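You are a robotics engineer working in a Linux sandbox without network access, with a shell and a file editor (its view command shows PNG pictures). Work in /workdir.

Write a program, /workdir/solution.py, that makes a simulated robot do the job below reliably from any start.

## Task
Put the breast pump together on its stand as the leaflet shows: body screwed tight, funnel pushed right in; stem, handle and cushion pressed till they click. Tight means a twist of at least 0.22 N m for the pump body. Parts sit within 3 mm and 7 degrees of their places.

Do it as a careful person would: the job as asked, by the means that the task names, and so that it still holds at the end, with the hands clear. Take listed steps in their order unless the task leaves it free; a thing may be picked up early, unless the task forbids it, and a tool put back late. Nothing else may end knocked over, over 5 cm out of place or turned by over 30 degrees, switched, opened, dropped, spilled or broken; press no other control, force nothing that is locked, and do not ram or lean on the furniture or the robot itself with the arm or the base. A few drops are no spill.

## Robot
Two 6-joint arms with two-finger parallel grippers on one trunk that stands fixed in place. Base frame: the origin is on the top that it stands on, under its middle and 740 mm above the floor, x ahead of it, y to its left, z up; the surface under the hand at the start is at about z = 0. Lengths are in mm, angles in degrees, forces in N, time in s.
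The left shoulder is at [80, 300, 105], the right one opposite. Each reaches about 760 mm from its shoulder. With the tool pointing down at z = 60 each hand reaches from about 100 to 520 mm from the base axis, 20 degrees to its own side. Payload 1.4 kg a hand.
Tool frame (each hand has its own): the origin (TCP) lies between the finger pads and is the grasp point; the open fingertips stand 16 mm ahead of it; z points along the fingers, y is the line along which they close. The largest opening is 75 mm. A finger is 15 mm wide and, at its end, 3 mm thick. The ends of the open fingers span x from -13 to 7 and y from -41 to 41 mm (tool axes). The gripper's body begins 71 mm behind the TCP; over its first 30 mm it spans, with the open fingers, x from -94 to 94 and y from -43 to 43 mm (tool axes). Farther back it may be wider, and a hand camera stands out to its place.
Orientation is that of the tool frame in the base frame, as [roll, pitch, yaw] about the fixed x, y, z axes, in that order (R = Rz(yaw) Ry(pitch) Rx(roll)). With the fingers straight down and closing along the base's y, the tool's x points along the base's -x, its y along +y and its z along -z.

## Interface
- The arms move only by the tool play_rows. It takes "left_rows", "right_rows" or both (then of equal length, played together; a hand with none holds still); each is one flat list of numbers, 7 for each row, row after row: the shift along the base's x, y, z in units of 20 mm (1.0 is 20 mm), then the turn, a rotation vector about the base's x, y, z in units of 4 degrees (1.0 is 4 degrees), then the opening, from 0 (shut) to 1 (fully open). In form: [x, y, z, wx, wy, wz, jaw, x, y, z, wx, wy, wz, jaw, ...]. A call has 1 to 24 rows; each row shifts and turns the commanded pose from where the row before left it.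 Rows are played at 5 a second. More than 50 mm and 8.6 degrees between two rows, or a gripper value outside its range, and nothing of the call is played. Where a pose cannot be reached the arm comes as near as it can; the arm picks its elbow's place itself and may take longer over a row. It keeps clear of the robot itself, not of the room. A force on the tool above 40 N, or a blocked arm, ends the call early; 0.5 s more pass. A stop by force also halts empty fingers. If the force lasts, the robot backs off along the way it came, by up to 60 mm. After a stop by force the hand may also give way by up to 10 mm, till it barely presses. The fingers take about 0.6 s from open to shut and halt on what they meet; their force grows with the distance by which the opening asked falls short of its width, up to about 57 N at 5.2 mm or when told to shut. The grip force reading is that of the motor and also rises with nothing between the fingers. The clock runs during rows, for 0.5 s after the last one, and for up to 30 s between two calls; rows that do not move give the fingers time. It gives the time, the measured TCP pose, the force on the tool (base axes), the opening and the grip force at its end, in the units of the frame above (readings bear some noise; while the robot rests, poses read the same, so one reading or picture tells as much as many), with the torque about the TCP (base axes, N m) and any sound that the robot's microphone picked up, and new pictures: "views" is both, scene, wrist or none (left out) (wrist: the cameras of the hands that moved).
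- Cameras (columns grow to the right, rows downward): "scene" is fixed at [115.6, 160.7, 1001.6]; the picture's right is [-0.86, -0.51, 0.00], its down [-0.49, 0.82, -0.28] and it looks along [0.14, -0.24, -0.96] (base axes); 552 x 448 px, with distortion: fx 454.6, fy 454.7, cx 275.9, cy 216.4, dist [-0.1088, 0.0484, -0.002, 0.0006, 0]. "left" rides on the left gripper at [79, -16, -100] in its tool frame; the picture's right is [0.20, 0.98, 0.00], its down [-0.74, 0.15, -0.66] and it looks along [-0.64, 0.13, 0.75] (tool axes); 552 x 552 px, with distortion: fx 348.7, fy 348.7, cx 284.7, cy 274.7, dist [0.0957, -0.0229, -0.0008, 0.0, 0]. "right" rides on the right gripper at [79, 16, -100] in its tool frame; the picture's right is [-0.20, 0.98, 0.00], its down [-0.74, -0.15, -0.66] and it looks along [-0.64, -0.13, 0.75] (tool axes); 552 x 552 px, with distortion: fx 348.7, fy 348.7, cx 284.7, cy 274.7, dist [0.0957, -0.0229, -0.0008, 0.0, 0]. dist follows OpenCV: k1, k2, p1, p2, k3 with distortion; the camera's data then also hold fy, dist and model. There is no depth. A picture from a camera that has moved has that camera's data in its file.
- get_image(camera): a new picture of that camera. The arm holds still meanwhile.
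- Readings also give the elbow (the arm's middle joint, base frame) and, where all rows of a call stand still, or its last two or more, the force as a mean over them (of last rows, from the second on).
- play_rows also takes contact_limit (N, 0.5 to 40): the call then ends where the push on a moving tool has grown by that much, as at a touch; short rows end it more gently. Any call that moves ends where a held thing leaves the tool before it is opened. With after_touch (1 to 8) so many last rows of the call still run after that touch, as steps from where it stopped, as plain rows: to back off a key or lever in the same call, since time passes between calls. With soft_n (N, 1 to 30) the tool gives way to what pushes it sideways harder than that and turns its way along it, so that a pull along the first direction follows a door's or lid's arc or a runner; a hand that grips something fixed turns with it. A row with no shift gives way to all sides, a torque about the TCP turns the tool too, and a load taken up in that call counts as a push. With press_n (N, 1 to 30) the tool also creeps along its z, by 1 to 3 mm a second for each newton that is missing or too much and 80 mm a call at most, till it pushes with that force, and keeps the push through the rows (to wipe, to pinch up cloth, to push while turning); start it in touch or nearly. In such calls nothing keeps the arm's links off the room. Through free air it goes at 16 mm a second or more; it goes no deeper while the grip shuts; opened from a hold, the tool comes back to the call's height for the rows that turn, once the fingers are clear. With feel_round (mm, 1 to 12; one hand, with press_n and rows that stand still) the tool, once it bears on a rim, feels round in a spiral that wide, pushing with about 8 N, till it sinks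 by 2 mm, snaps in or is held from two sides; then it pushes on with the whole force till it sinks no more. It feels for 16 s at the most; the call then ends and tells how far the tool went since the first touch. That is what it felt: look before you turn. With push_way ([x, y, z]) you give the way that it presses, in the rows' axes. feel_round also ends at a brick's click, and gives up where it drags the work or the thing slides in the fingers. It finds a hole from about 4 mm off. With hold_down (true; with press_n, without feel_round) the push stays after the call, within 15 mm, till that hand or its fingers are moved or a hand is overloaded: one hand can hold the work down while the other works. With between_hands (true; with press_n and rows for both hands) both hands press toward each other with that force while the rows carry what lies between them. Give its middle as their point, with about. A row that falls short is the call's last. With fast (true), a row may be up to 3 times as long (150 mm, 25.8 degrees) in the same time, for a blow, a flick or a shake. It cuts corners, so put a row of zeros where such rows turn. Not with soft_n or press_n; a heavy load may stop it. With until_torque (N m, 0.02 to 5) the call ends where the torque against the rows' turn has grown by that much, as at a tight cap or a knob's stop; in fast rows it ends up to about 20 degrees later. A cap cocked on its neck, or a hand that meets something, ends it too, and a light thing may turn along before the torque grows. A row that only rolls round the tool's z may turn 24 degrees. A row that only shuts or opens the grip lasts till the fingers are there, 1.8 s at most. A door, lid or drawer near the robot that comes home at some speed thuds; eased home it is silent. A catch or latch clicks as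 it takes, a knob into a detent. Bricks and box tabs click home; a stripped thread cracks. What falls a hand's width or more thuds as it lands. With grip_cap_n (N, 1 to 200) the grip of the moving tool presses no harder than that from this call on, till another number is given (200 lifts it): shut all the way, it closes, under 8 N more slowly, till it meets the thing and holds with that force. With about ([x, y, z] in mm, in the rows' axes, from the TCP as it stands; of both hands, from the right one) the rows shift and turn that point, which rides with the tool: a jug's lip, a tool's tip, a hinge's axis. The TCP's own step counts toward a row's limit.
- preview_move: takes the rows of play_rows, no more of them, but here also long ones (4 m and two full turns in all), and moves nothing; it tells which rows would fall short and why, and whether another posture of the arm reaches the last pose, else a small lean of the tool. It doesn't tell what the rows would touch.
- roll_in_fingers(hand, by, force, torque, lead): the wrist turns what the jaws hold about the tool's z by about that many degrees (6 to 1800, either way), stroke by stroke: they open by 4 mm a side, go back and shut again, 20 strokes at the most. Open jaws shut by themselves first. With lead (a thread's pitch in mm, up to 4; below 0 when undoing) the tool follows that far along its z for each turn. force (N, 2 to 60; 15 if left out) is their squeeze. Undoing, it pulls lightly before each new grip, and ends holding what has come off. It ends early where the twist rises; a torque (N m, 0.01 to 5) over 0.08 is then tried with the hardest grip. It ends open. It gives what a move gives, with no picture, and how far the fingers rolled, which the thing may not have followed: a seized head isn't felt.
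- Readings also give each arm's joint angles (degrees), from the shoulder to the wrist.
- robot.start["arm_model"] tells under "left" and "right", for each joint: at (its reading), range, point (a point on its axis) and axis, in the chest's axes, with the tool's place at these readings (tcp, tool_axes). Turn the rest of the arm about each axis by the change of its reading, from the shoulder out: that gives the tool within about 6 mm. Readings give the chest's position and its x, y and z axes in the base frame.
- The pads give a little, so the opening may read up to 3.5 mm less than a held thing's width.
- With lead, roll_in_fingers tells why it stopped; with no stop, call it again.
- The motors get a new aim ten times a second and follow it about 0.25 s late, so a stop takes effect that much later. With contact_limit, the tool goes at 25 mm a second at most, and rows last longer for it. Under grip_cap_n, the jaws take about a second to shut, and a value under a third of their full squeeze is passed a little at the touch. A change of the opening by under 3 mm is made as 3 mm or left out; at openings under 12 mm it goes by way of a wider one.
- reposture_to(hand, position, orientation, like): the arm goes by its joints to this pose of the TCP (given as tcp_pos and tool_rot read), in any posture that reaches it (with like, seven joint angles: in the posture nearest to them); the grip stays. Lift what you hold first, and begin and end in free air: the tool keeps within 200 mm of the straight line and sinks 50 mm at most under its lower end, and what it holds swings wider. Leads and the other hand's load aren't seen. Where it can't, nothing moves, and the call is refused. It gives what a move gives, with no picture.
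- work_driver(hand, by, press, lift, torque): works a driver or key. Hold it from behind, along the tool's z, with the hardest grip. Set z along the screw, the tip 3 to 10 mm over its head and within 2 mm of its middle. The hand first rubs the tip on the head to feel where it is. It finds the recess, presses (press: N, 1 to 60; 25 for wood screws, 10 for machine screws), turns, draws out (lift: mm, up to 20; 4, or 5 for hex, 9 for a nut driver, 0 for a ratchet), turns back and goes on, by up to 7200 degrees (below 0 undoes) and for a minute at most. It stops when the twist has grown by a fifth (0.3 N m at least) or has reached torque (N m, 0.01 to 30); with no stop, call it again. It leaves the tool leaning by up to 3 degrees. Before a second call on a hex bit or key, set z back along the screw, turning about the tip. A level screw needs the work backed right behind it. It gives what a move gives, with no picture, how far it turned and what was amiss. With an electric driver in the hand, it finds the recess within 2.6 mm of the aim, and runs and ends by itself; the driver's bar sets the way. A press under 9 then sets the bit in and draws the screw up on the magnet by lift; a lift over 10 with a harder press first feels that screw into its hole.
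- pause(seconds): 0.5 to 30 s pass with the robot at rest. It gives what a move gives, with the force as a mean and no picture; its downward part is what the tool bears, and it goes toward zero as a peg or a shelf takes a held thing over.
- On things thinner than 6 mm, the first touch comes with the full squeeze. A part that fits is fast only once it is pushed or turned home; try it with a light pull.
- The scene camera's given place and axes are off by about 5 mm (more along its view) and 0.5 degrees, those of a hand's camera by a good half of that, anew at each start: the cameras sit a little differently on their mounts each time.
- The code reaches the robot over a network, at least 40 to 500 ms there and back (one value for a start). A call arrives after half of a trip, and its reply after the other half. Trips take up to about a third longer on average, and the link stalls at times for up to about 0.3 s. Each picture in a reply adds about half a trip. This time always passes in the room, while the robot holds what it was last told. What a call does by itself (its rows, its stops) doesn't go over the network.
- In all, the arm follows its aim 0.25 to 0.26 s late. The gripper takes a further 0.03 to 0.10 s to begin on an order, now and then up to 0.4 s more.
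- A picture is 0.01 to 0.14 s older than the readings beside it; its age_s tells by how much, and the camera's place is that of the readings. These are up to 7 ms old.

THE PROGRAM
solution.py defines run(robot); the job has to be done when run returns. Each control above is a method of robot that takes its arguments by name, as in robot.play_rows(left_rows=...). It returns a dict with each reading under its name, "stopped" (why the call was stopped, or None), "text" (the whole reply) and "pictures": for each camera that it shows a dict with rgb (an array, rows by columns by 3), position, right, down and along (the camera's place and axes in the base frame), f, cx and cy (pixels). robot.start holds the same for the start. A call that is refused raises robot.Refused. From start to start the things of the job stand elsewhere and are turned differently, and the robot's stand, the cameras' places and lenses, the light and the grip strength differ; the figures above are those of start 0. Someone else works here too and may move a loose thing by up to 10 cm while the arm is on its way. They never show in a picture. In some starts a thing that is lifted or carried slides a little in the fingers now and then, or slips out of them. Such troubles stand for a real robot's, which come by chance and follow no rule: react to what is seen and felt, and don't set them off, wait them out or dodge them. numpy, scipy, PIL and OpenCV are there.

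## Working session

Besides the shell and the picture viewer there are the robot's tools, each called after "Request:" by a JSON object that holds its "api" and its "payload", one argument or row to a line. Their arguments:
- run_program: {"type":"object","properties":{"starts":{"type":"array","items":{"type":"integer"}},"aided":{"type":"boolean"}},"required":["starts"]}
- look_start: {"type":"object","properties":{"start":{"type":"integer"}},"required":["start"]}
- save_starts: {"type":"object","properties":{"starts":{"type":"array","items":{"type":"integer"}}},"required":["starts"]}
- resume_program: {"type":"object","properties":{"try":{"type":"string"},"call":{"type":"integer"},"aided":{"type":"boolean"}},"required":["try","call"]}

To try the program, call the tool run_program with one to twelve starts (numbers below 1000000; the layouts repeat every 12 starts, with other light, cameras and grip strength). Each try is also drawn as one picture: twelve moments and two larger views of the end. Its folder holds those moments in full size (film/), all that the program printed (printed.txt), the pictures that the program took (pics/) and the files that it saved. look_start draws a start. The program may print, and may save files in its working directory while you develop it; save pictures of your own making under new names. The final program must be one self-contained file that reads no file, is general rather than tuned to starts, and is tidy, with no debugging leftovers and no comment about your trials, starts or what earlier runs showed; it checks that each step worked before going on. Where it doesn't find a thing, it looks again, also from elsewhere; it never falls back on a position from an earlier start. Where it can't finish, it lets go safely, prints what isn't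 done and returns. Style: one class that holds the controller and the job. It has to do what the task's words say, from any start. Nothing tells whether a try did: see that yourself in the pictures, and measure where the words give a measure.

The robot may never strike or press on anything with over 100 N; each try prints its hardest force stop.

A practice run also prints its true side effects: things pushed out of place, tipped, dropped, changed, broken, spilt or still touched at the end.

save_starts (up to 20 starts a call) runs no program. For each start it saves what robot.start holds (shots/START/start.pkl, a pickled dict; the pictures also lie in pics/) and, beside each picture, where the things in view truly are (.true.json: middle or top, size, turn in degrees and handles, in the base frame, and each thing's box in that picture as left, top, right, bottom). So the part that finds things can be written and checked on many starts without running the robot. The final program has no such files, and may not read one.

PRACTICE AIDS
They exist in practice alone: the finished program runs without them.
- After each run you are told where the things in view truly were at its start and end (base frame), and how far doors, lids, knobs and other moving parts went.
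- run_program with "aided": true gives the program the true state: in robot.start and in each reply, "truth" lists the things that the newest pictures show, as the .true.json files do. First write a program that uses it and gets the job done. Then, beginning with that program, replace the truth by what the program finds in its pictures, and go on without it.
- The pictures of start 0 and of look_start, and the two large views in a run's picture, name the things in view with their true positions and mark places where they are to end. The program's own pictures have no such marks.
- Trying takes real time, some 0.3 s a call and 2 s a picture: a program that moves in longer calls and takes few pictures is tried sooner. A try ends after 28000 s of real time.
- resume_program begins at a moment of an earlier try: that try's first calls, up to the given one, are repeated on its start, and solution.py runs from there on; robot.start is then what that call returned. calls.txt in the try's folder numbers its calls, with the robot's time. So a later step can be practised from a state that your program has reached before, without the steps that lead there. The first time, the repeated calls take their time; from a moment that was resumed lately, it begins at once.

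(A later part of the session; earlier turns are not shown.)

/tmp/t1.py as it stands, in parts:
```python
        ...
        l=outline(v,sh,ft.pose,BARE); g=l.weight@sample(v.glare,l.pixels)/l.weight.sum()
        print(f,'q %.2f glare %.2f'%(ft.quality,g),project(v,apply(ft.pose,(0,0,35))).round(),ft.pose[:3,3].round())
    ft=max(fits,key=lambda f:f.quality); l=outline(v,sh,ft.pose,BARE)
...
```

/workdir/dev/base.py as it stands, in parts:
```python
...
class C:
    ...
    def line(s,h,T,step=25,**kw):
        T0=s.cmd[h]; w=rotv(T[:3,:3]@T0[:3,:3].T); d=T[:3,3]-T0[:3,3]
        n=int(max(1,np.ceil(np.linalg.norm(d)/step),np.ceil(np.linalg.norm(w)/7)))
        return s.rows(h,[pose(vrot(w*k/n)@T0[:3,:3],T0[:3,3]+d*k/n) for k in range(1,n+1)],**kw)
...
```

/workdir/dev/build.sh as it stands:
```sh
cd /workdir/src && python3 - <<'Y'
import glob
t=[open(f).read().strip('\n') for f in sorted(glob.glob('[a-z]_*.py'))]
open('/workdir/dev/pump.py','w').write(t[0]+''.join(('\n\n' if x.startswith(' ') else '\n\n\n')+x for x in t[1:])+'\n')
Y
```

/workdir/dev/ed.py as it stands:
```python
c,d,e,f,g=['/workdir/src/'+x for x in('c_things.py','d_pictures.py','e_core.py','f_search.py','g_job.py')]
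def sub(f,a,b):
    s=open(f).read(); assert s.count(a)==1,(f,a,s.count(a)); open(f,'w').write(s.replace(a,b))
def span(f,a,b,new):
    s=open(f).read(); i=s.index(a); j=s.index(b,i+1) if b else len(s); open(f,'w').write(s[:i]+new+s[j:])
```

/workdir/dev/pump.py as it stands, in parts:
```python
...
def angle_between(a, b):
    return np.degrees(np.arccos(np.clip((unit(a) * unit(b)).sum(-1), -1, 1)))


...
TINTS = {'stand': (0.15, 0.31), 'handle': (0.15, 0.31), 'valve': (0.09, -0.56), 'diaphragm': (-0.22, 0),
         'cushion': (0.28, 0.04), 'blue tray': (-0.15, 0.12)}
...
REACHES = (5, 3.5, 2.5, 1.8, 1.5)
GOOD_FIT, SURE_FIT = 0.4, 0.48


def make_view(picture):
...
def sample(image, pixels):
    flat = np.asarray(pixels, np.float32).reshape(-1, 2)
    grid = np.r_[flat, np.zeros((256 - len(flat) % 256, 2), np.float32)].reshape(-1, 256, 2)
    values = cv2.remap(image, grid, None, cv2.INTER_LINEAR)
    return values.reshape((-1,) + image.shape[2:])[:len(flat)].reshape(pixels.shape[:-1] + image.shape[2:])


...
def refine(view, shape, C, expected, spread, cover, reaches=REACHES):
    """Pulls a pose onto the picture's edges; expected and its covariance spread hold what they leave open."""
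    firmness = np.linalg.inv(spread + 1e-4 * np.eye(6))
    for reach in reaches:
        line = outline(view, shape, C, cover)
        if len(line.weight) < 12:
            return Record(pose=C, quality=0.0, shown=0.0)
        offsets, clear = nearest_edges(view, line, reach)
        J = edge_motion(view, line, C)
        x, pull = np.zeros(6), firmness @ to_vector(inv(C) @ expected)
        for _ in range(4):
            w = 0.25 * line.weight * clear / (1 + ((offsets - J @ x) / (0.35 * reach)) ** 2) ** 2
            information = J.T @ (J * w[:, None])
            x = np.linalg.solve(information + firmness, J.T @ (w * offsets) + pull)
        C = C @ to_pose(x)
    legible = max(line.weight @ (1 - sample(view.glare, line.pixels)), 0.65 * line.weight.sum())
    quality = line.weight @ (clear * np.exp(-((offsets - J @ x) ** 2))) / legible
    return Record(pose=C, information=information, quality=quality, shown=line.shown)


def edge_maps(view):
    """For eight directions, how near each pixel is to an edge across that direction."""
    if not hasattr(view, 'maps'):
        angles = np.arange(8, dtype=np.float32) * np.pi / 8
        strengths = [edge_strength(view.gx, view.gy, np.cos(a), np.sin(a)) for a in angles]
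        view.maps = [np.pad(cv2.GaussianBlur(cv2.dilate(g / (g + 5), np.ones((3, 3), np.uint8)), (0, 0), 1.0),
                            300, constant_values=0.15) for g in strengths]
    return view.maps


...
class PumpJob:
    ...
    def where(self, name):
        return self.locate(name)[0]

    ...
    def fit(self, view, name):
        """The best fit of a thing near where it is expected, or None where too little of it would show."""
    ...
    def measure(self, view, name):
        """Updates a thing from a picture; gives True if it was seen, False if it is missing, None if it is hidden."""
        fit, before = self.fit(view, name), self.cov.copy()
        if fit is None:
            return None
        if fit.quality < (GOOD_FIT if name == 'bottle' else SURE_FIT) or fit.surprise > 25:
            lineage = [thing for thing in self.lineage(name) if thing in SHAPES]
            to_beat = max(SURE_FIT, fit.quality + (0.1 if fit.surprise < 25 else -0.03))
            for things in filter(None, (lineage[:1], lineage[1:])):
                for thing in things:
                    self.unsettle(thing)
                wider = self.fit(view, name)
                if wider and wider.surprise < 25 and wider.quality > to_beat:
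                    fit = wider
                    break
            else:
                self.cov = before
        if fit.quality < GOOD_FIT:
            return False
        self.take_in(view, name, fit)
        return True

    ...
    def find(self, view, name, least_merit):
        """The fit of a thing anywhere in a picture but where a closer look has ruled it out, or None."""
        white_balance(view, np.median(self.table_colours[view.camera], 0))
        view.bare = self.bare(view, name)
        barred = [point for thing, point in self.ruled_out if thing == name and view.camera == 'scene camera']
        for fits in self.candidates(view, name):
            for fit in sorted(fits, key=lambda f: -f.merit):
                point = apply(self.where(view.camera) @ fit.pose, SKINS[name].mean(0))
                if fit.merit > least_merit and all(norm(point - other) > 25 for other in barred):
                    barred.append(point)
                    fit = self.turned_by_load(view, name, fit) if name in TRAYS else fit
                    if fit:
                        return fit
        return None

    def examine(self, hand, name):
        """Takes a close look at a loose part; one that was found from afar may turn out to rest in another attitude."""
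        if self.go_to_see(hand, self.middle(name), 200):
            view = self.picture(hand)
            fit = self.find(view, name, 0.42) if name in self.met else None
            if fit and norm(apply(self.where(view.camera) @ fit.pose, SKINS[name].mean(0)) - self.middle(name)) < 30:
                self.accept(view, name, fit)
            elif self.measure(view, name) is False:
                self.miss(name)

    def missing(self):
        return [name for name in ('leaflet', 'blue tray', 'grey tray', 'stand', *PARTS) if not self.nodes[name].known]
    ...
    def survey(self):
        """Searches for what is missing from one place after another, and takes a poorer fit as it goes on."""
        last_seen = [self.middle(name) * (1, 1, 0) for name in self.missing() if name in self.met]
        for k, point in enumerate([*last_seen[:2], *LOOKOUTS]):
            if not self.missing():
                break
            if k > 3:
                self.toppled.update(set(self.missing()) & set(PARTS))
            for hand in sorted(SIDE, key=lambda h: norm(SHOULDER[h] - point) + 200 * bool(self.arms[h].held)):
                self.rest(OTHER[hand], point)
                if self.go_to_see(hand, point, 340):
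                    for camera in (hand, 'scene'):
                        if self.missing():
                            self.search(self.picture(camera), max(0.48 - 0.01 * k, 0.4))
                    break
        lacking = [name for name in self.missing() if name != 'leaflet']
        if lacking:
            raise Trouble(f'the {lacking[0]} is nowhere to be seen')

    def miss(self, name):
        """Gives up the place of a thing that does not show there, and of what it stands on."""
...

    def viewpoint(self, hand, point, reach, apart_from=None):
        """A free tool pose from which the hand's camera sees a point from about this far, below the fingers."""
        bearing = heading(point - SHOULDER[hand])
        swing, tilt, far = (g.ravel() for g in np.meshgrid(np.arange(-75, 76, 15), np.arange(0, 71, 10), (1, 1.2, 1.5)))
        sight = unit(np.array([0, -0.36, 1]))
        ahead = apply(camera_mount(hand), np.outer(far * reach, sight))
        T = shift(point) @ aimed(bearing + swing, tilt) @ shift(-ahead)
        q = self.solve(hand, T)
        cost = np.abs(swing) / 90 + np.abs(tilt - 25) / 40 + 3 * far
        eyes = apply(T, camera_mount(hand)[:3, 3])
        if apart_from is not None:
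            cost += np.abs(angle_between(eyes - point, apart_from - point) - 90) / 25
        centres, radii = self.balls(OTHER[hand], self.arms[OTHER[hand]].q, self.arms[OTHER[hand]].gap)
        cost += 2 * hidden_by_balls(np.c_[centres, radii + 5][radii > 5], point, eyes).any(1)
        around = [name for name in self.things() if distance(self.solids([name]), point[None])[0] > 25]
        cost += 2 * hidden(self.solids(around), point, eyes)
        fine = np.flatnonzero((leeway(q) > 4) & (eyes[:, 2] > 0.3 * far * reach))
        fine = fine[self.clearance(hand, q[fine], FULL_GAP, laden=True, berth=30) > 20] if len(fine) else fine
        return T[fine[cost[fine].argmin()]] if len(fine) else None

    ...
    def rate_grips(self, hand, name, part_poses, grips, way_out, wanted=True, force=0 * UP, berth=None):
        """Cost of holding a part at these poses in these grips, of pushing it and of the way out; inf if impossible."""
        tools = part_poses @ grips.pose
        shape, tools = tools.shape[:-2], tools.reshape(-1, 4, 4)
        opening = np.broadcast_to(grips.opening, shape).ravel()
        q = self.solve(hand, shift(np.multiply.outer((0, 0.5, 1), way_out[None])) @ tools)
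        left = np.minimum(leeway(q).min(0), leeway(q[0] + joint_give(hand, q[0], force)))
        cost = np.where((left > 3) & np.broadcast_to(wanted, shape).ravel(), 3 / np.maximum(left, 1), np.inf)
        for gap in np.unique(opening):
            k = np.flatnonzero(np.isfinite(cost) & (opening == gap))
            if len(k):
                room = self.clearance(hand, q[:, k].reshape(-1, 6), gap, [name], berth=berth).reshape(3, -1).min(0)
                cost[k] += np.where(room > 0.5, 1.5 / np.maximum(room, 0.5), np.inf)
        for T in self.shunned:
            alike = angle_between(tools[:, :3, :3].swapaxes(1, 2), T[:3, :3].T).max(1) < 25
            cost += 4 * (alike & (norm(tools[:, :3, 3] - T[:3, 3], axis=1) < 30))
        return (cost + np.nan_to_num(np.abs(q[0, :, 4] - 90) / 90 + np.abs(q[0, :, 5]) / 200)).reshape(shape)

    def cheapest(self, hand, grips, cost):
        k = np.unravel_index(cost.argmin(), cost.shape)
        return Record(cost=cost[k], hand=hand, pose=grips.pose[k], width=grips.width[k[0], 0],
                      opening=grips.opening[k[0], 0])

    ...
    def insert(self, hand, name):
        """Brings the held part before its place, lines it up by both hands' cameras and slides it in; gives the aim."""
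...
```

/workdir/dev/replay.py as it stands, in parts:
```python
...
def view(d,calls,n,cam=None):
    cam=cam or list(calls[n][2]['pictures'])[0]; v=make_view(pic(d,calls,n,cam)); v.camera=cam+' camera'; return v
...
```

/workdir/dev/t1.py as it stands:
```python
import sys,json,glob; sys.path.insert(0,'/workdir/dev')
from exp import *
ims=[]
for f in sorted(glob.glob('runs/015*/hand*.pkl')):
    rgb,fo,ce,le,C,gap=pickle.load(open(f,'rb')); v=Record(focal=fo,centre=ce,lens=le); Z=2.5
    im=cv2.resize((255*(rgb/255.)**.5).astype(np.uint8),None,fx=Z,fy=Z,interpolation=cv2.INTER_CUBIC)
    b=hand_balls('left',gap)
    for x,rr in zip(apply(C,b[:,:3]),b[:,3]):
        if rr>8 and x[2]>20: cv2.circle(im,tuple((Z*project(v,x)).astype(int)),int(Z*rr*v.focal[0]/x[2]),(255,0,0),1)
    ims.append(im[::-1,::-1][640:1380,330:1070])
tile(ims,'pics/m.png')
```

```bash
cd /workdir && python3 - <<'E'
import sys; sys.path.insert(0,'dev')
from ed import *
sub(d,"GOOD_FIT, SURE_FIT = 0.4, 0.48\n","GOOD_FIT, SURE_FIT = 0.4, 0.48\nLEGIBLE = 0.65  # the share of an outline that has to be out of glare for a fit to count in full\n")
sub(d,"return Record(pose=C, quality=0.0, shown=0.0)","return Record(pose=C, quality=0.0, shown=0.0, legible=1.0)")
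span(d,"    legible = max(line.weight @","def edge_maps",'''    legible = np.average(1 - sample(view.glare, line.pixels), weights=line.weight)
    quality = np.average(clear * np.exp(-((offsets - J @ x) ** 2)), weights=line.weight) / max(legible, LEGIBLE)
    return Record(pose=C, information=information, quality=quality, shown=line.shown, legible=legible)


''')
sub(e,'''        if fit.quality < GOOD_FIT:
            return False
''','''        if fit.quality < GOOD_FIT:
            # Glare hides a white thing.
            return None if fit.legible < LEGIBLE and name not in TINTS else False
''')
sub(f,'''        barred = [point for thing, point in self.ruled_out if thing == name and view.camera == 'scene camera']
''','''        barred = [point for thing, point in self.ruled_out if thing == name]
        if view.camera != 'scene camera':
            # A hand's camera may try a place once more.
            barred = [point for point in barred if sum(norm(point - other) < 25 for other in barred) > 1]
''')
sub(f,'''            elif self.measure(view, name) is False:
                self.miss(name)
''','''            elif self.measure(view, name) is False:
                self.shunned.append(self.where(hand))
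                self.miss(name)
''')
sub(f,'''        if lacking:
''','''        if lacking:
            self.ruled_out.clear()
''')
sub(g,'''    def viewpoint(self, hand, point, reach, apart_from=None):''','''    def misgivings(self, tools):
        """The added cost of tool poses that are like those at which something has gone wrong."""
        cost = np.zeros(len(tools))
        for T in self.shunned:
            alike = angle_between(tools[:, :3, :3].swapaxes(1, 2), T[:3, :3].T).max(1) < 25
            cost += 4 * (alike & (norm(tools[:, :3, 3] - T[:3, 3], axis=1) < 30))
        return cost

    def viewpoint(self, hand, point, reach, apart_from=None):''')
sub(g,"cost = np.abs(swing) / 90 + np.abs(tilt - 25) / 40 + 3 * far\n","cost = np.abs(swing) / 90 + np.abs(tilt - 25) / 40 + 3 * far + self.misgivings(T)\n")
span(g,'''        for T in self.shunned:
            alike = angle_between(tools[:, :3, :3].swapaxes(1, 2), T[:3, :3].T).max(1) < 25
            cost += 4 * (alike & (norm(tools[:, :3, 3] - T[:3, 3], axis=1) < 30))
        return (cost +''','''    def cheapest''','''        cost += self.misgivings(tools)
        return (cost + np.nan_to_num(np.abs(q[0, :, 4] - 90) / 90 + np.abs(q[0, :, 5]) / 200)).reshape(shape)

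''')
E
sh dev/build.sh; awk 'length>120' dev/pump.py; diff dev/pump_082.py dev/pump.py; sed -i "s/print(f,'q %.2f glare %.2f'%(ft.quality,g)/print(f,'q %.2f legible %.2f'%(ft.quality,ft.legible)/" /tmp/t1.py; python3 /tmp/t1.py | grep legible; (timeout 300 python3 dev/fake.py 3 2>&1 | tail -2) & timeout 300 python3 dev/fake.py 7 2>&1 | tail -2; wait
```

```text
557a558
> LEGIBLE = 0.65  # the share of an outline that has to be out of glare for a fit to count in full
654c655
<             return Record(pose=C, quality=0.0, shown=0.0)
---
>             return Record(pose=C, quality=0.0, shown=0.0, legible=1.0)
663,665c664,666
<     legible = max(line.weight @ (1 - sample(view.glare, line.pixels)), 0.65 * line.weight.sum())
<     quality = line.weight @ (clear * np.exp(-((offsets - J @ x) ** 2))) / legible
<     return Record(pose=C, information=information, quality=quality, shown=line.shown)
---
>     legible = np.average(1 - sample(view.glare, line.pixels), weights=line.weight)
>     quality = np.average(clear * np.exp(-((offsets - J @ x) ** 2)), weights=line.weight) / max(legible, LEGIBLE)
>     return Record(pose=C, information=information, quality=quality, shown=line.shown, legible=legible)
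1208c1209,1210
<             return False
---
>             # Glare hides a white thing.
>             return None if fit.legible < LEGIBLE and name not in TINTS else False
1319c1321,1324
<         barred = [point for thing, point in self.ruled_out if thing == name and view.camera == 'scene camera']
---
>         barred = [point for thing, point in self.ruled_out if thing == name]
>         if view.camera != 'scene camera':
>             # A hand's camera may try a place once more.
>             barred = [point for point in barred if sum(norm(point - other) < 25 for other in barred) > 1]
1337a1343
>                 self.shunned.append(self.where(hand))
1370a1377
>             self.ruled_out.clear()
1394a1402,1409
>     def misgivings(self, tools):
>         """The added cost of tool poses that are like those at which something has gone wrong."""
>         cost = np.zeros(len(tools))
>         for T in self.shunned:
>             alike = angle_between(tools[:, :3, :3].swapaxes(1, 2), T[:3, :3].T).max(1) < 25
>             cost += 4 * (alike & (norm(tools[:, :3, 3] - T[:3, 3], axis=1) < 30))
>         return cost
> 
1403c1418
<         cost = np.abs(swing) / 90 + np.abs(tilt - 25) / 40 + 3 * far
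---
>         cost = np.abs(swing) / 90 + np.abs(tilt - 25) / 40 + 3 * far + self.misgivings(T)
1449,1451c1464
<         for T in self.shunned:
<             alike = angle_between(tools[:, :3, :3].swapaxes(1, 2), T[:3, :3].T).max(1) < 25
<             cost += 4 * (alike & (norm(tools[:, :3, 3] - T[:3, 3], axis=1) < 30))
---
>         cost += self.misgivings(tools)
473_right q 0.33 legible 0.44 [279. 141.] [  -5. -103.  211.]
473_right q 0.32 legible 0.43 [277. 143.] [  -7. -104.  220.]
473_right q 0.26 legible 0.62 [281. 133.] [  -4. -102.  198.]
478_right q 0.43 legible 0.64 [281. 179.] [  -6. -109.  308.]
478_right q 0.38 legible 0.70 [279. 181.] [  -9. -112.  326.]
478_right q 0.33 legible 0.74 [278. 180.] [  -9. -117.  342.]
7 calls 442 pics 103 rows 2029 cpu 14 ['straighten']
3 calls 426 pics 101 rows 1980 cpu 15 ['straighten']
```

```bash
cd /workdir && rm -rf dev/src_084; cp -r src dev/src_084; cp dev/pump.py dev/pump_084.py; cp dev/pump.py solution.py
```

```text
(no output)
```

Request:
{"api": "run_program", "payload": {
  "starts": [130,131,132,133,134,135,136,137,138,139,140,141]
}}

```text
start 130: the program ran to its end; ended at 722 s after 502 calls; force stops 0; side effects: none; picture: runs/084_start130/film.png
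truly, at the start (base frame, mm): pump stand middle [397.0, 180.0, 12.0], turned 132.0 degrees; milk collecting bottle middle [394.0, 379.0, 52.0], turned -91.0 degrees; duckbill valve middle [311.0, 335.0, 17.0], turned 177.0 degrees; pump diaphragm middle [206.0, -13.0, 15.0], turned 102.0 degrees; pump funnel middle [355.0, -68.0, 39.0], turned -90.0 degrees; pump body middle [386.0, 485.0, 51.0], turned -91.0 degrees; pull stem middle [278.0, -125.0, 21.0], turned -90.0 degrees; pump handle middle [418.0, -140.0, 56.0], turned -90.0 degrees; funnel cushion middle [342.0, -170.0, 19.0], turned -90.0 degrees; grey drying tray middle [340.0, 440.0, 16.0], turned -91.0 degrees; blue drying tray middle [350.0, -120.0, 53.0], turned -90.0 degrees; yellow whale t-shirt middle [604.0, -247.0, 33.0], its own corners (two of the hem, then the upper outer ends) [[692.0, -212.0, 13.0], [610.0, -207.0, 2.0], [527.0, -179.0, 4.0], [639.0, -339.0, 1.0]], the middle of its top edge [523.0, -285.0, 6.0], 21% lying open; breast pump leaflet middle [636.0, 131.0, 133.0], turned -88.0 degrees; folded blue t-shirt middle [594.0, 544.0, 30.0], turned 91.0 degrees; folded grey t-shirt middle [598.0, 551.0, 10.0], turned 89.0 degrees
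truly, at the end (base frame, mm): pump stand middle [398.0, 180.0, 12.0], turned 132.0 degrees; milk collecting bottle middle [397.0, 181.0, 53.0], turned 153.0 degrees; pump funnel middle [377.0, 132.0, 164.0], turned -59.0 degrees; pump body middle [393.0, 171.0, 136.0], turned 67.0 degrees; pull stem middle [397.0, 181.0, 202.0], turned -46.0 degrees; pump handle middle [405.0, 201.0, 145.0], turned 68.0 degrees; funnel cushion middle [367.0, 109.0, 180.0], turned -163.0 degrees; grey drying tray middle [340.0, 440.0, 16.0], turned -91.0 degrees; blue drying tray middle [350.0, -119.0, 53.0], turned -90.0 degrees; yellow whale t-shirt middle [604.0, -247.0, 33.0], its own corners (two of the hem, then the upper outer ends) [[692.0, -212.0, 13.0], [610.0, -207.0, 2.0], [527.0, -179.0, 4.0], [639.0, -339.0, 1.0]], the middle of its top edge [523.0, -285.0, 6.0], 21% lying open

start 131: the program ran to its end; ended at 758 s after 496 calls; force stops 0; side effects: none; picture: runs/084_start131/film.png
truly, at the start (base frame, mm): pump stand middle [415.0, 212.0, 12.0], turned 157.0 degrees; milk collecting bottle middle [405.0, 380.0, 52.0], turned -90.0 degrees; duckbill valve middle [299.0, 247.0, 19.0], turned -48.0 degrees; pump diaphragm middle [218.0, -12.0, 15.0], turned -143.0 degrees; pump funnel middle [359.0, -121.0, 39.0], turned -82.0 degrees; pump body middle [395.0, 485.0, 51.0], turned -90.0 degrees; pull stem middle [291.0, -188.0, 21.0], turned -82.0 degrees; pump handle middle [431.0, -184.0, 56.0], turned -82.0 degrees; funnel cushion middle [360.0, -224.0, 19.0], turned -82.0 degrees; blue drying tray middle [361.0, -173.0, 53.0], turned -82.0 degrees; grey drying tray middle [350.0, 440.0, 16.0], turned -90.0 degrees; yellow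 whale t-shirt middle [604.0, -247.0, 33.0], its own corners (two of the hem, then the upper outer ends) [[692.0, -212.0, 13.0], [610.0, -207.0, 2.0], [527.0, -179.0, 4.0], [639.0, -339.0, 1.0]], the middle of its top edge [523.0, -285.0, 6.0], 21% lying open; breast pump leaflet middle [622.0, 123.0, 133.0], turned -94.0 degrees; folded blue t-shirt middle [594.0, 544.0, 30.0], turned 91.0 degrees; folded grey t-shirt middle [598.0, 551.0, 10.0], turned 89.0 degrees
truly, at the end (base frame, mm): pump stand middle [415.0, 213.0, 12.0], turned 157.0 degrees; milk collecting bottle middle [415.0, 214.0, 53.0], turned 168.0 degrees; pump funnel middle [395.0, 165.0, 164.0], turned -38.0 degrees; pump body middle [411.0, 204.0, 136.0], turned 68.0 degrees; pull stem middle [414.0, 213.0, 202.0], turned -30.0 degrees; pump handle middle [422.0, 234.0, 145.0], turned 69.0 degrees; funnel cushion middle [385.0, 142.0, 180.0], turned -62.0 degrees; grey drying tray middle [350.0, 440.0, 16.0], turned -90.0 degrees; blue drying tray middle [362.0, -176.0, 53.0], turned -82.0 degrees; yellow whale t-shirt middle [604.0, -247.0, 33.0], its own corners (two of the hem, then the upper outer ends) [[692.0, -212.0, 13.0], [610.0, -207.0, 2.0], [527.0, -179.0, 4.0], [639.0, -339.0, 1.0]], the middle of its top edge [523.0, -285.0, 6.0], 21% lying open

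start 132: the program ran to its end; ended at 952 s after 534 calls; force stops 0; side effects: none; picture: runs/084_start132/film.png
truly, at the start (base frame, mm): pump stand middle [407.0, -47.0, 12.0], turned -99.0 degrees; milk collecting bottle middle [405.0, 180.0, 52.0], turned -90.0 degrees; duckbill valve middle [316.0, 194.0, 23.0], turned -164.0 degrees; pump diaphragm middle [294.0, -163.0, 15.0], turned -10.0 degrees; pump funnel middle [354.0, -282.0, 39.0], turned -91.0 degrees; pump body middle [395.0, 285.0, 51.0], turned -90.0 degrees; pull stem middle [276.0, -338.0, 21.0], turned -91.0 degrees; pump handle middle [415.0, -355.0, 56.0], turned -91.0 degrees; funnel cushion middle [339.0, -384.0, 19.0], turned -91.0 degrees; blue drying tray middle [348.0, -334.0, 53.0], turned -91.0 degrees; grey drying tray middle [350.0, 240.0, 16.0], turned -90.0 degrees; folded blue t-shirt middle [594.0, 344.0, 30.0], turned 91.0 degrees; folded grey t-shirt middle [598.0, 351.0, 10.0], turned 89.0 degrees; yellow whale t-shirt middle [604.0, -447.0, 33.0], its own corners (two of the hem, then the upper outer ends) [[692.0, -412.0, 13.0], [610.0, -407.0, 2.0], [527.0, -379.0, 4.0], [639.0, -539.0, 1.0]], the middle of its top edge [523.0, -485.0, 6.0], 21% lying open; breast pump leaflet middle [621.0, 5.0, 133.0], turned -87.0 degrees
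truly, at the end (base frame, mm): pump stand middle [406.0, -42.0, 12.0], turned -99.0 degrees; milk collecting bottle middle [406.0, -42.0, 53.0], turned 131.0 degrees; pump funnel middle [379.0, -87.0, 164.0], turned -46.0 degrees; pump body middle [400.0, -51.0, 136.0], turned 60.0 degrees; pull stem middle [406.0, -42.0, 202.0], turned -36.0 degrees; pump handle middle [416.0, -23.0, 145.0], turned 60.0 degrees; funnel cushion middle [366.0, -109.0, 180.0], turned -159.0 degrees; blue drying tray middle [349.0, -335.0, 53.0], turned -91.0 degrees; grey drying tray middle [350.0, 240.0, 16.0], turned -90.0 degrees; folded blue t-shirt middle [594.0, 344.0, 30.0], turned 91.0 degrees; folded grey t-shirt middle [598.0, 351.0, 10.0], turned 89.0 degrees; yellow whale t-shirt middle [604.0, -447.0, 33.0], its own corners (two of the hem, then the upper outer ends) [[692.0, -412.0, 13.0], [610.0, -407.0, 2.0], [527.0, -379.0, 4.0], [639.0, -539.0, 1.0]], the middle of its top edge [523.0, -485.0, 6.0], 21% lying open

start 133: the program ran to its end; ended at 888 s after 505 calls; force stops 0; side effects: none; picture: runs/084_start133/film.png
truly, at the start (base frame, mm): pump stand middle [341.0, -38.0, 12.0], turned 69.0 degrees; milk collecting bottle middle [404.0, 177.0, 52.0], turned -92.0 degrees; duckbill valve middle [335.0, 228.0, 23.0], turned 166.0 degrees; pump diaphragm middle [244.0, -186.0, 15.0], turned 170.0 degrees; pump funnel middle [356.0, -290.0, 39.0], turned -91.0 degrees; pump body middle [397.0, 283.0, 51.0], turned -92.0 degrees; pull stem middle [278.0, -345.0, 21.0], turned -91.0 degrees; pump handle middle [417.0, -363.0, 56.0], turned -91.0 degrees; funnel cushion middle [341.0, -391.0, 19.0], turned -91.0 degrees;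 blue drying tray middle [350.0, -341.0, 53.0], turned -91.0 degrees; grey drying tray middle [351.0, 238.0, 16.0], turned -92.0 degrees; folded blue t-shirt middle [594.0, 344.0, 30.0], turned 91.0 degrees; folded grey t-shirt middle [598.0, 351.0, 10.0], turned 89.0 degrees; yellow whale t-shirt middle [604.0, -447.0, 33.0], its own corners (two of the hem, then the upper outer ends) [[692.0, -412.0, 13.0], [610.0, -407.0, 2.0], [527.0, -379.0, 4.0], [639.0, -539.0, 1.0]], the middle of its top edge [523.0, -485.0, 6.0], 21% lying open; breast pump leaflet middle [616.0, -56.0, 133.0], turned -93.0 degrees
truly, at the end (base frame, mm): pump stand middle [341.0, -35.0, 12.0], turned 68.0 degrees; milk collecting bottle middle [341.0, -35.0, 53.0], turned 92.0 degrees; pump funnel middle [308.0, -75.0, 164.0], turned -41.0 degrees; pump body middle [334.0, -43.0, 136.0], turned 51.0 degrees; pull stem middle [341.0, -35.0, 202.0], turned -39.0 degrees; pump handle middle [355.0, -18.0, 145.0], turned 49.0 degrees; funnel cushion middle [292.0, -95.0, 180.0], turned -37.0 degrees; blue drying tray middle [351.0, -343.0, 53.0], turned -91.0 degrees; grey drying tray middle [351.0, 238.0, 16.0], turned -92.0 degrees; folded blue t-shirt middle [594.0, 344.0, 30.0], turned 91.0 degrees; folded grey t-shirt middle [598.0, 351.0, 10.0], turned 89.0 degrees; yellow whale t-shirt middle [604.0, -447.0, 33.0], its own corners (two of the hem, then the upper outer ends) [[692.0, -412.0, 13.0], [610.0, -407.0, 2.0], [527.0, -379.0, 4.0], [639.0, -539.0, 1.0]], the middle of its top edge [523.0, -485.0, 6.0], 21% lying open

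start 134: the program ran to its end; ended at 790 s after 538 calls; force stops 0; side effects: none; picture: runs/084_start134/film.png
truly, at the start (base frame, mm): pump stand middle [357.0, -36.0, 12.0], turned 11.0 degrees; milk collecting bottle middle [342.0, 235.0, 52.0], turned -93.0 degrees; duckbill valve middle [254.0, 161.0, 19.0], turned 124.0 degrees; pump diaphragm middle [222.0, -118.0, 15.0], turned 139.0 degrees; pump funnel middle [320.0, -228.0, 39.0], turned -91.0 degrees; pump body middle [337.0, 341.0, 51.0], turned -93.0 degrees; pull stem middle [242.0, -284.0, 21.0], turned -91.0 degrees; pump handle middle [382.0, -301.0, 56.0], turned -91.0 degrees; funnel cushion middle [306.0, -330.0, 19.0], turned -91.0 degrees; blue drying tray middle [314.0, -280.0, 53.0], turned -91.0 degrees; grey drying tray middle [290.0, 298.0, 16.0], turned -93.0 degrees; folded blue t-shirt middle [544.0, 394.0, 30.0], turned 91.0 degrees; yellow whale t-shirt middle [554.0, -397.0, 33.0], its own corners (two of the hem, then the upper outer ends) [[642.0, -362.0, 13.0], [560.0, -357.0, 2.0], [477.0, -329.0, 4.0], [589.0, -489.0, 1.0]], the middle of its top edge [473.0, -435.0, 6.0], 21% lying open; folded grey t-shirt middle [548.0, 401.0, 10.0], turned 89.0 degrees; breast pump leaflet middle [583.0, -30.0, 133.0], turned -87.0 degrees
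truly, at the end (base frame, mm): pump stand middle [358.0, -34.0, 12.0], turned 11.0 degrees; milk collecting bottle middle [358.0, -34.0, 53.0], turned 160.0 degrees; pump funnel middle [326.0, -75.0, 164.0], turned -107.0 degrees; pump body middle [352.0, -42.0, 136.0], turned 52.0 degrees; pull stem middle [357.0, -33.0, 202.0], turned -66.0 degrees; pump handle middle [372.0, -17.0, 145.0], turned 51.0 degrees; funnel cushion middle [310.0, -95.0, 180.0], turned -43.0 degrees; grey drying tray middle [290.0, 298.0, 16.0], turned -93.0 degrees; blue drying tray middle [314.0, -282.0, 53.0], turned -90.0 degrees; folded blue t-shirt middle [544.0, 394.0, 30.0], turned 91.0 degrees; yellow whale t-shirt middle [554.0, -397.0, 33.0], its own corners (two of the hem, then the upper outer ends) [[642.0, -362.0, 13.0], [560.0, -357.0, 2.0], [477.0, -329.0, 4.0], [589.0, -489.0, 1.0]], the middle of its top edge [473.0, -435.0, 6.0], 21% lying open; folded grey t-shirt middle [548.0, 401.0, 10.0], turned 89.0 degrees

start 135: the program ran to its end; ended at 792 s after 515 calls; force stops 0; side effects: none; picture: runs/084_start135/film.png
truly, at the start (base frame, mm): pump stand middle [223.0, -57.0, 12.0], turned -46.0 degrees; milk collecting bottle middle [305.0, 180.0, 52.0], turned -90.0 degrees; duckbill valve middle [126.0, 105.0, 19.0], turned -170.0 degrees; pump diaphragm middle [234.0, -170.0, 15.0], turned -67.0 degrees; pump body middle [295.0, 285.0, 51.0], turned -90.0 degrees; pull stem middle [189.0, -387.0, 21.0], turned -80.0 degrees; pump handle middle [329.0, -379.0, 56.0], turned -80.0 degrees; funnel cushion middle [259.0, -421.0, 19.0], turned -80.0 degrees; folded blue t-shirt middle [494.0, 344.0, 30.0], turned 91.0 degrees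; folded grey t-shirt middle [498.0, 351.0, 10.0], turned 89.0 degrees; blue drying tray middle [259.0, -370.0, 53.0], turned -80.0 degrees; grey drying tray middle [250.0, 240.0, 16.0], turned -90.0 degrees; yellow whale t-shirt middle [504.0, -447.0, 33.0], its own corners (two of the hem, then the upper outer ends) [[592.0, -412.0, 13.0], [510.0, -407.0, 2.0], [427.0, -379.0, 4.0], [539.0, -539.0, 1.0]], the middle of its top edge [423.0, -485.0, 6.0], 21% lying open; breast pump leaflet middle [527.0, -29.0, 133.0], turned -85.0 degrees
truly, at the end (base frame, mm): pump stand middle [223.0, -55.0, 12.0], turned -47.0 degrees; milk collecting bottle middle [223.0, -54.0, 53.0], turned 168.0 degrees; pump funnel middle [214.0, -106.0, 164.0], turned -24.0 degrees; pump body middle [221.0, -65.0, 136.0], turned 81.0 degrees; pull stem middle [223.0, -54.0, 202.0], turned 37.0 degrees; pump handle middle [227.0, -33.0, 145.0], turned 80.0 degrees; funnel cushion middle [210.0, -131.0, 180.0], turned -124.0 degrees; blue drying tray middle [259.0, -372.0, 53.0], turned -80.0 degrees; grey drying tray middle [250.0, 240.0, 16.0], turned -90.0 degrees; folded blue t-shirt middle [494.0, 344.0, 30.0], turned 91.0 degrees; folded grey t-shirt middle [498.0, 351.0, 10.0], turned 89.0 degrees; yellow whale t-shirt middle [504.0, -447.0, 33.0], its own corners (two of the hem, then the upper outer ends) [[592.0, -412.0, 13.0], [510.0, -407.0, 2.0], [427.0, -379.0, 4.0], [539.0, -539.0, 1.0]], the middle of its top edge [423.0, -485.0, 6.0], 21% lying open

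start 136: the program ran to its end; ended at 783 s after 482 calls; force stops 0; side effects: none; picture: runs/084_start136/film.png
truly, at the start (base frame, mm): pump stand middle [298.0, 152.0, 12.0], turned -156.0 degrees; milk collecting bottle middle [344.0, 362.0, 52.0], turned -95.0 degrees; duckbill valve middle [219.0, 373.0, 23.0], turned 88.0 degrees; pump diaphragm middle [160.0, 18.0, 15.0], turned -94.0 degrees; pump funnel middle [317.0, -90.0, 39.0], turned -95.0 degrees; pump body middle [342.0, 468.0, 51.0], turned -95.0 degrees; pull stem middle [236.0, -141.0, 21.0], turned -95.0 degrees; pump handle middle [374.0, -167.0, 56.0], turned -95.0 degrees; funnel cushion middle [296.0, -191.0, 19.0], turned -95.0 degrees; yellow whale t-shirt middle [554.0, -247.0, 33.0], its own corners (two of the hem, then the upper outer ends) [[642.0, -212.0, 13.0], [560.0, -207.0, 2.0], [477.0, -179.0, 4.0], [589.0, -339.0, 1.0]], the middle of its top edge [473.0, -285.0, 6.0], 21% lying open; grey drying tray middle [294.0, 427.0, 16.0], turned -95.0 degrees; blue drying tray middle [308.0, -142.0, 53.0], turned -95.0 degrees; breast pump leaflet middle [566.0, 153.0, 133.0], turned -95.0 degrees; folded blue t-shirt middle [544.0, 544.0, 30.0], turned 91.0 degrees; folded grey t-shirt middle [548.0, 551.0, 10.0], turned 89.0 degrees
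truly, at the end (base frame, mm): pump stand middle [298.0, 153.0, 12.0], turned -157.0 degrees; milk collecting bottle middle [299.0, 154.0, 53.0], turned 162.0 degrees; pump funnel middle [277.0, 106.0, 164.0], turned -60.0 degrees; pump body middle [294.0, 144.0, 136.0], turned 66.0 degrees; pull stem middle [298.0, 154.0, 202.0], turned -47.0 degrees; pump handle middle [308.0, 174.0, 145.0], turned 66.0 degrees; funnel cushion middle [267.0, 83.0, 180.0], turned -150.0 degrees; grey drying tray middle [294.0, 427.0, 16.0], turned -95.0 degrees; blue drying tray middle [309.0, -141.0, 53.0], turned -94.0 degrees; yellow whale t-shirt middle [554.0, -247.0, 33.0], its own corners (two of the hem, then the upper outer ends) [[642.0, -212.0, 13.0], [560.0, -207.0, 2.0], [477.0, -179.0, 4.0], [589.0, -339.0, 1.0]], the middle of its top edge [473.0, -285.0, 6.0], 21% lying open; breast pump leaflet middle [566.0, 153.0, 133.0], turned -95.0 degrees; folded blue t-shirt middle [544.0, 544.0, 30.0], turned 91.0 degrees; folded grey t-shirt middle [548.0, 551.0, 10.0], turned 89.0 degrees

start 137: the program ran to its end; ended at 732 s after 488 calls; force stops 0; side effects: none; picture: runs/084_start137/film.png
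truly, at the start (base frame, mm): pump stand middle [390.0, -48.0, 12.0], turned -74.0 degrees; milk collecting bottle middle [405.0, 180.0, 52.0], turned -90.0 degrees; duckbill valve middle [291.0, 150.0, 23.0], turned 12.0 degrees; pump diaphragm middle [314.0, -174.0, 15.0], turned -55.0 degrees; pump funnel middle [357.0, -300.0, 39.0], turned -84.0 degrees; pump body middle [395.0, 285.0, 51.0], turned -90.0 degrees; pull stem middle [286.0, -364.0, 21.0], turned -84.0 degrees; pump handle middle [427.0, -365.0, 56.0], turned -84.0 degrees; funnel cushion middle [354.0, -403.0, 19.0], turned -84.0 degrees; blue drying tray middle [357.0, -352.0, 53.0], turned -84.0 degrees; grey drying tray middle [350.0, 240.0, 16.0], turned -90.0 degrees; folded blue t-shirt middle [594.0, 344.0, 30.0], turned 91.0 degrees; folded grey t-shirt middle [598.0, 351.0, 10.0], turned 89.0 degrees; yellow whale t-shirt middle [604.0, -447.0, 33.0], its own corners (two of the hem, then the upper outer ends) [[692.0, -412.0, 13.0], [610.0, -407.0, 2.0], [527.0, -379.0, 4.0], [639.0, -539.0, 1.0]], the middle of its top edge [523.0, -485.0, 6.0], 21% lying open; breast pump leaflet middle [607.0, -82.0, 133.0], turned -90.0 degrees
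truly, at the end (base frame, mm): pump stand middle [392.0, -46.0, 12.0], turned -74.0 degrees; milk collecting bottle middle [392.0, -46.0, 53.0], turned 141.0 degrees; pump funnel middle [364.0, -90.0, 164.0], turned -34.0 degrees; pump body middle [386.0, -54.0, 136.0], turned 58.0 degrees; pull stem middle [392.0, -45.0, 202.0], turned -32.0 degrees; pump handle middle [403.0, -27.0, 145.0], turned 59.0 degrees; funnel cushion middle [350.0, -111.0, 180.0], turned -111.0 degrees; blue drying tray middle [358.0, -354.0, 53.0], turned -84.0 degrees; grey drying tray middle [350.0, 240.0, 16.0], turned -90.0 degrees; folded blue t-shirt middle [594.0, 344.0, 30.0], turned 91.0 degrees; folded grey t-shirt middle [598.0, 351.0, 10.0], turned 89.0 degrees; yellow whale t-shirt middle [604.0, -447.0, 33.0], its own corners (two of the hem, then the upper outer ends) [[692.0, -412.0, 13.0], [610.0, -407.0, 2.0], [527.0, -379.0, 4.0], [639.0, -539.0, 1.0]], the middle of its top edge [523.0, -485.0, 6.0], 21% lying open

start 138: the program ran to its end; ended at 902 s after 518 calls; force stops 0; side effects: none; picture: runs/084_start138/film.png
truly, at the start (base frame, mm): pump stand middle [307.0, 202.0, 12.0], turned -31.0 degrees; milk collecting bottle middle [305.0, 430.0, 52.0], turned -90.0 degrees; duckbill valve middle [102.0, 475.0, 19.0], turned -125.0 degrees; pump diaphragm middle [111.0, 12.0, 15.0], turned -24.0 degrees; pump funnel middle [268.0, -32.0, 39.0], turned -87.0 degrees; pump body middle [295.0, 535.0, 51.0], turned -90.0 degrees; pull stem middle [193.0, -93.0, 21.0], turned -87.0 degrees; pump handle middle [334.0, -101.0, 56.0], turned -87.0 degrees; funnel cushion middle [259.0, -135.0, 19.0], turned -87.0 degrees; breast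 pump leaflet middle [538.0, 221.0, 133.0], turned -91.0 degrees; yellow whale t-shirt middle [504.0, -197.0, 33.0], its own corners (two of the hem, then the upper outer ends) [[592.0, -162.0, 13.0], [510.0, -157.0, 2.0], [427.0, -129.0, 4.0], [539.0, -289.0, 1.0]], the middle of its top edge [423.0, -235.0, 6.0], 21% lying open; blue drying tray middle [265.0, -85.0, 53.0], turned -87.0 degrees; grey drying tray middle [250.0, 490.0, 16.0], turned -90.0 degrees; folded blue t-shirt middle [494.0, 594.0, 30.0], turned 91.0 degrees; folded grey t-shirt middle [498.0, 601.0, 10.0], turned 89.0 degrees
truly, at the end (base frame, mm): pump stand middle [307.0, 202.0, 12.0], turned -32.0 degrees; milk collecting bottle middle [307.0, 202.0, 53.0], turned 11.0 degrees; pump funnel middle [279.0, 246.0, 164.0], turned 18.0 degrees; pump body middle [302.0, 210.0, 136.0], turned -57.0 degrees; pull stem middle [308.0, 201.0, 202.0], turned -34.0 degrees; pump handle middle [319.0, 183.0, 145.0], turned -57.0 degrees; funnel cushion middle [265.0, 267.0, 180.0], turned -136.0 degrees; grey drying tray middle [250.0, 490.0, 16.0], turned -90.0 degrees; blue drying tray middle [265.0, -85.0, 53.0], turned -87.0 degrees; breast pump leaflet middle [538.0, 221.0, 133.0], turned -91.0 degrees; yellow whale t-shirt middle [504.0, -197.0, 33.0], its own corners (two of the hem, then the upper outer ends) [[592.0, -162.0, 13.0], [510.0, -157.0, 2.0], [427.0, -129.0, 4.0], [539.0, -289.0, 1.0]], the middle of its top edge [423.0, -235.0, 6.0], 21% lying open; folded blue t-shirt middle [494.0, 594.0, 30.0], turned 91.0 degrees; folded grey t-shirt middle [498.0, 601.0, 10.0], turned 89.0 degrees

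start 139: the program ran to its end; ended at 921 s after 617 calls; force stops 0; side effects: none; picture: runs/084_start139/film.png
truly, at the start (base frame, mm): pump stand middle [265.0, 183.0, 12.0], turned 89.0 degrees; milk collecting bottle middle [305.0, 380.0, 52.0], turned -90.0 degrees; duckbill valve middle [240.0, 286.0, 19.0], turned 160.0 degrees; pump diaphragm middle [149.0, 33.0, 15.0], turned 55.0 degrees; pump funnel middle [260.0, -105.0, 39.0], turned -91.0 degrees; pump body middle [295.0, 485.0, 51.0], turned -90.0 degrees; pull stem middle [181.0, -160.0, 21.0], turned -91.0 degrees; pump handle middle [321.0, -178.0, 56.0], turned -91.0 degrees; funnel cushion middle [244.0, -207.0, 19.0], turned -91.0 degrees; breast pump leaflet middle [523.0, 211.0, 133.0], turned -92.0 degrees; yellow whale t-shirt middle [504.0, -247.0, 33.0], its own corners (two of the hem, then the upper outer ends) [[592.0, -212.0, 13.0], [510.0, -207.0, 2.0], [427.0, -179.0, 4.0], [539.0, -339.0, 1.0]], the middle of its top edge [423.0, -285.0, 6.0], 21% lying open; blue drying tray middle [253.0, -157.0, 53.0], turned -91.0 degrees; grey drying tray middle [250.0, 440.0, 16.0], turned -90.0 degrees; folded blue t-shirt middle [494.0, 544.0, 30.0], turned 91.0 degrees; folded grey t-shirt middle [498.0, 551.0, 10.0], turned 89.0 degrees
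truly, at the end (base frame, mm): pump stand middle [265.0, 188.0, 12.0], turned 87.0 degrees; milk collecting bottle middle [265.0, 188.0, 53.0], turned 177.0 degrees; pump funnel middle [251.0, 138.0, 164.0], turned -49.0 degrees; pump body middle [263.0, 178.0, 136.0], turned 74.0 degrees; pull stem middle [265.0, 188.0, 202.0], turned -36.0 degrees; pump handle middle [272.0, 209.0, 145.0], turned 73.0 degrees; funnel cushion middle [244.0, 114.0, 180.0], turned -168.0 degrees; grey drying tray middle [250.0, 439.0, 16.0], turned -90.0 degrees; blue drying tray middle [254.0, -157.0, 53.0], turned -91.0 degrees; breast pump leaflet middle [523.0, 211.0, 133.0], turned -92.0 degrees; yellow whale t-shirt middle [504.0, -247.0, 33.0], its own corners (two of the hem, then the upper outer ends) [[592.0, -212.0, 13.0], [510.0, -207.0, 2.0], [427.0, -179.0, 4.0], [539.0, -339.0, 1.0]], the middle of its top edge [423.0, -285.0, 6.0], 21% lying open; folded blue t-shirt middle [494.0, 544.0, 30.0], turned 91.0 degrees; folded grey t-shirt middle [498.0, 551.0, 10.0], turned 89.0 degrees

start 140: the program ran to its end; ended at 790 s after 481 calls; force stops 0; side effects: none; picture: runs/084_start140/film.png
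truly, at the start (base frame, mm): pump stand middle [305.0, -36.0, 12.0], turned 102.0 degrees; milk collecting bottle middle [394.0, 177.0, 52.0], turned -95.0 degrees; duckbill valve middle [255.0, 197.0, 23.0], turned -141.0 degrees; pump diaphragm middle [316.0, -190.0, 15.0], turned 88.0 degrees; pump funnel middle [381.0, -298.0, 39.0], turned -101.0 degrees; pump body middle [394.0, 283.0, 51.0], turned -95.0 degrees; pull stem middle [294.0, -339.0, 21.0], turned -101.0 degrees; pump handle middle [429.0, -381.0, 56.0], turned -101.0 degrees; funnel cushion middle [348.0, -395.0, 19.0], turned -101.0 degrees; blue drying tray middle [366.0, -348.0, 53.0], turned -101.0 degrees; grey drying tray middle [345.0, 242.0, 16.0], turned -95.0 degrees; folded blue t-shirt middle [594.0, 344.0, 30.0], turned 91.0 degrees; folded grey t-shirt middle [598.0, 351.0, 10.0], turned 89.0 degrees; yellow whale t-shirt middle [604.0, -447.0, 33.0], its own corners (two of the hem, then the upper outer ends) [[692.0, -412.0, 13.0], [610.0, -407.0, 2.0], [527.0, -379.0, 4.0], [639.0, -539.0, 1.0]], the middle of its top edge [523.0, -485.0, 6.0], 21% lying open; breast pump leaflet middle [621.0, -84.0, 133.0], turned -86.0 degrees
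truly, at the end (base frame, mm): pump stand middle [307.0, -35.0, 12.0], turned 101.0 degrees; milk collecting bottle middle [307.0, -34.0, 53.0], turned -149.0 degrees; pump funnel middle [278.0, -78.0, 164.0], turned -68.0 degrees; pump body middle [301.0, -43.0, 136.0], turned 57.0 degrees; pull stem middle [307.0, -34.0, 202.0], turned -41.0 degrees; pump handle middle [318.0, -16.0, 145.0], turned 59.0 degrees; funnel cushion middle [265.0, -99.0, 180.0], turned -86.0 degrees; blue drying tray middle [366.0, -349.0, 53.0], turned -101.0 degrees; grey drying tray middle [345.0, 242.0, 16.0], turned -95.0 degrees; folded blue t-shirt middle [594.0, 344.0, 30.0], turned 91.0 degrees; folded grey t-shirt middle [598.0, 351.0, 10.0], turned 89.0 degrees; yellow whale t-shirt middle [604.0, -447.0, 33.0], its own corners (two of the hem, then the upper outer ends) [[692.0, -412.0, 13.0], [610.0, -407.0, 2.0], [527.0, -379.0, 4.0], [639.0, -539.0, 1.0]], the middle of its top edge [523.0, -485.0, 6.0], 21% lying open

start 141: the program ran to its end; ended at 878 s after 591 calls; force stops 0; side effects: none; picture: runs/084_start141/film.png
truly, at the start (base frame, mm): pump stand middle [313.0, -48.0, 12.0], turned 99.0 degrees; milk collecting bottle middle [351.0, 212.0, 52.0], turned -93.0 degrees; duckbill valve middle [239.0, 199.0, 23.0], turned -120.0 degrees; pump diaphragm middle [162.0, -169.0, 15.0], turned -110.0 degrees; pump funnel middle [313.0, -217.0, 39.0], turned -91.0 degrees; pump body middle [346.0, 318.0, 51.0], turned -93.0 degrees; pull stem middle [235.0, -273.0, 21.0], turned -91.0 degrees; pump handle middle [375.0, -290.0, 56.0], turned -91.0 degrees; funnel cushion middle [299.0, -319.0, 19.0], turned -91.0 degrees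; grey drying tray middle [299.0, 275.0, 16.0], turned -93.0 degrees; blue drying tray middle [307.0, -269.0, 53.0], turned -91.0 degrees; folded blue t-shirt middle [544.0, 394.0, 30.0], turned 91.0 degrees; folded grey t-shirt middle [548.0, 401.0, 10.0], turned 89.0 degrees; yellow whale t-shirt middle [554.0, -397.0, 33.0], its own corners (two of the hem, then the upper outer ends) [[642.0, -362.0, 13.0], [560.0, -357.0, 2.0], [477.0, -329.0, 4.0], [589.0, -489.0, 1.0]], the middle of its top edge [473.0, -435.0, 6.0], 21% lying open; breast pump leaflet middle [579.0, -39.0, 133.0], turned -93.0 degrees
truly, at the end (base frame, mm): pump stand middle [312.0, -46.0, 12.0], turned 97.0 degrees; milk collecting bottle middle [312.0, -46.0, 53.0], turned 174.0 degrees; pump funnel middle [277.0, -85.0, 164.0], turned -78.0 degrees; pump body middle [305.0, -54.0, 136.0], turned 49.0 degrees; pull stem middle [312.0, -46.0, 202.0], turned -72.0 degrees; pump handle middle [326.0, -29.0, 145.0], turned 50.0 degrees; funnel cushion middle [261.0, -104.0, 180.0], turned -38.0 degrees; grey drying tray middle [299.0, 275.0, 16.0], turned -93.0 degrees; blue drying tray middle [309.0, -270.0, 53.0], turned -91.0 degrees; folded blue t-shirt middle [544.0, 394.0, 30.0], turned 91.0 degrees; yellow whale t-shirt middle [554.0, -397.0, 33.0], its own corners (two of the hem, then the upper outer ends) [[642.0, -362.0, 13.0], [560.0, -357.0, 2.0], [477.0, -329.0, 4.0], [589.0, -489.0, 1.0]], the middle of its top edge [473.0, -435.0, 6.0], 21% lying open; folded grey t-shirt middle [548.0, 401.0, 10.0], turned 89.0 degrees
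```

```bash
cd /workdir && cmp solution.py dev/pump_084.py && cmp solution.py runs/084_start141/solution.py && echo same && wc -c runs/084_*/printed.txt | tail -1; grep -n -E "open\(|pickle|truth|sys\.path|imwrite|print\(" solution.py; grep -c "^class " solution.py; grep -n "^class " solution.py; sed -n 1,22p solution.py; python3 -m pyflakes solution.py 2>&1 | head -5; python3 - <<'E'
import cv2,numpy as np
ims=[]
for s in range(130,142):
    im=cv2.imread(f'runs/084_start{s}/film.png'); import glob
    f=sorted(glob.glob(f'runs/084_start{s}/film/*'))
    f=[x for x in f if x.endswith(('png','jpg'))]
    im=cv2.imread(f[-1]); im=cv2.resize(im,(400,325),interpolation=cv2.INTER_AREA); cv2.putText(im,str(s),(5,20),0,0.7,(0,255,255),2); ims.append(im)
print(f[-3:])
cv2.imwrite('/tmp/ends.png',np.vstack([np.hstack(ims[i:i+4]) for i in (0,4,8)]))
E
```

```text
same
0 total
2081:            print(f'Stopped, since {trouble}. Not done:', ', '.join(step[0] for step in steps))
2
780:class Trouble(Exception):
784:class PumpJob:
"""Puts a manual breast pump together on its stand, with two arms and three cameras.

The outlines of simple part models are fitted to the pictures. One Kalman filter turns these fits
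into the places of the parts and the true places of the hands, and every move is planned from it.
Lengths are in mm, angles in degrees, poses are 4 x 4 matrices.
"""
import re
from collections import defaultdict
from contextlib import suppress
from copy import copy, deepcopy
from functools import partial
from itertools import product
from types import SimpleNamespace as Record

import cv2
import numpy as np
from numpy.linalg import norm
from scipy.spatial import ConvexHull
from scipy.spatial.distance import cdist
from scipy.spatial.transform import Rotation

# ---------------------------------------------------------------- poses
python3.13: No module named pyflakes
['runs/084_start141/film/09_659s.png', 'runs/084_start141/film/10_797s.png', 'runs/084_start141/film/11_878s.png']
```

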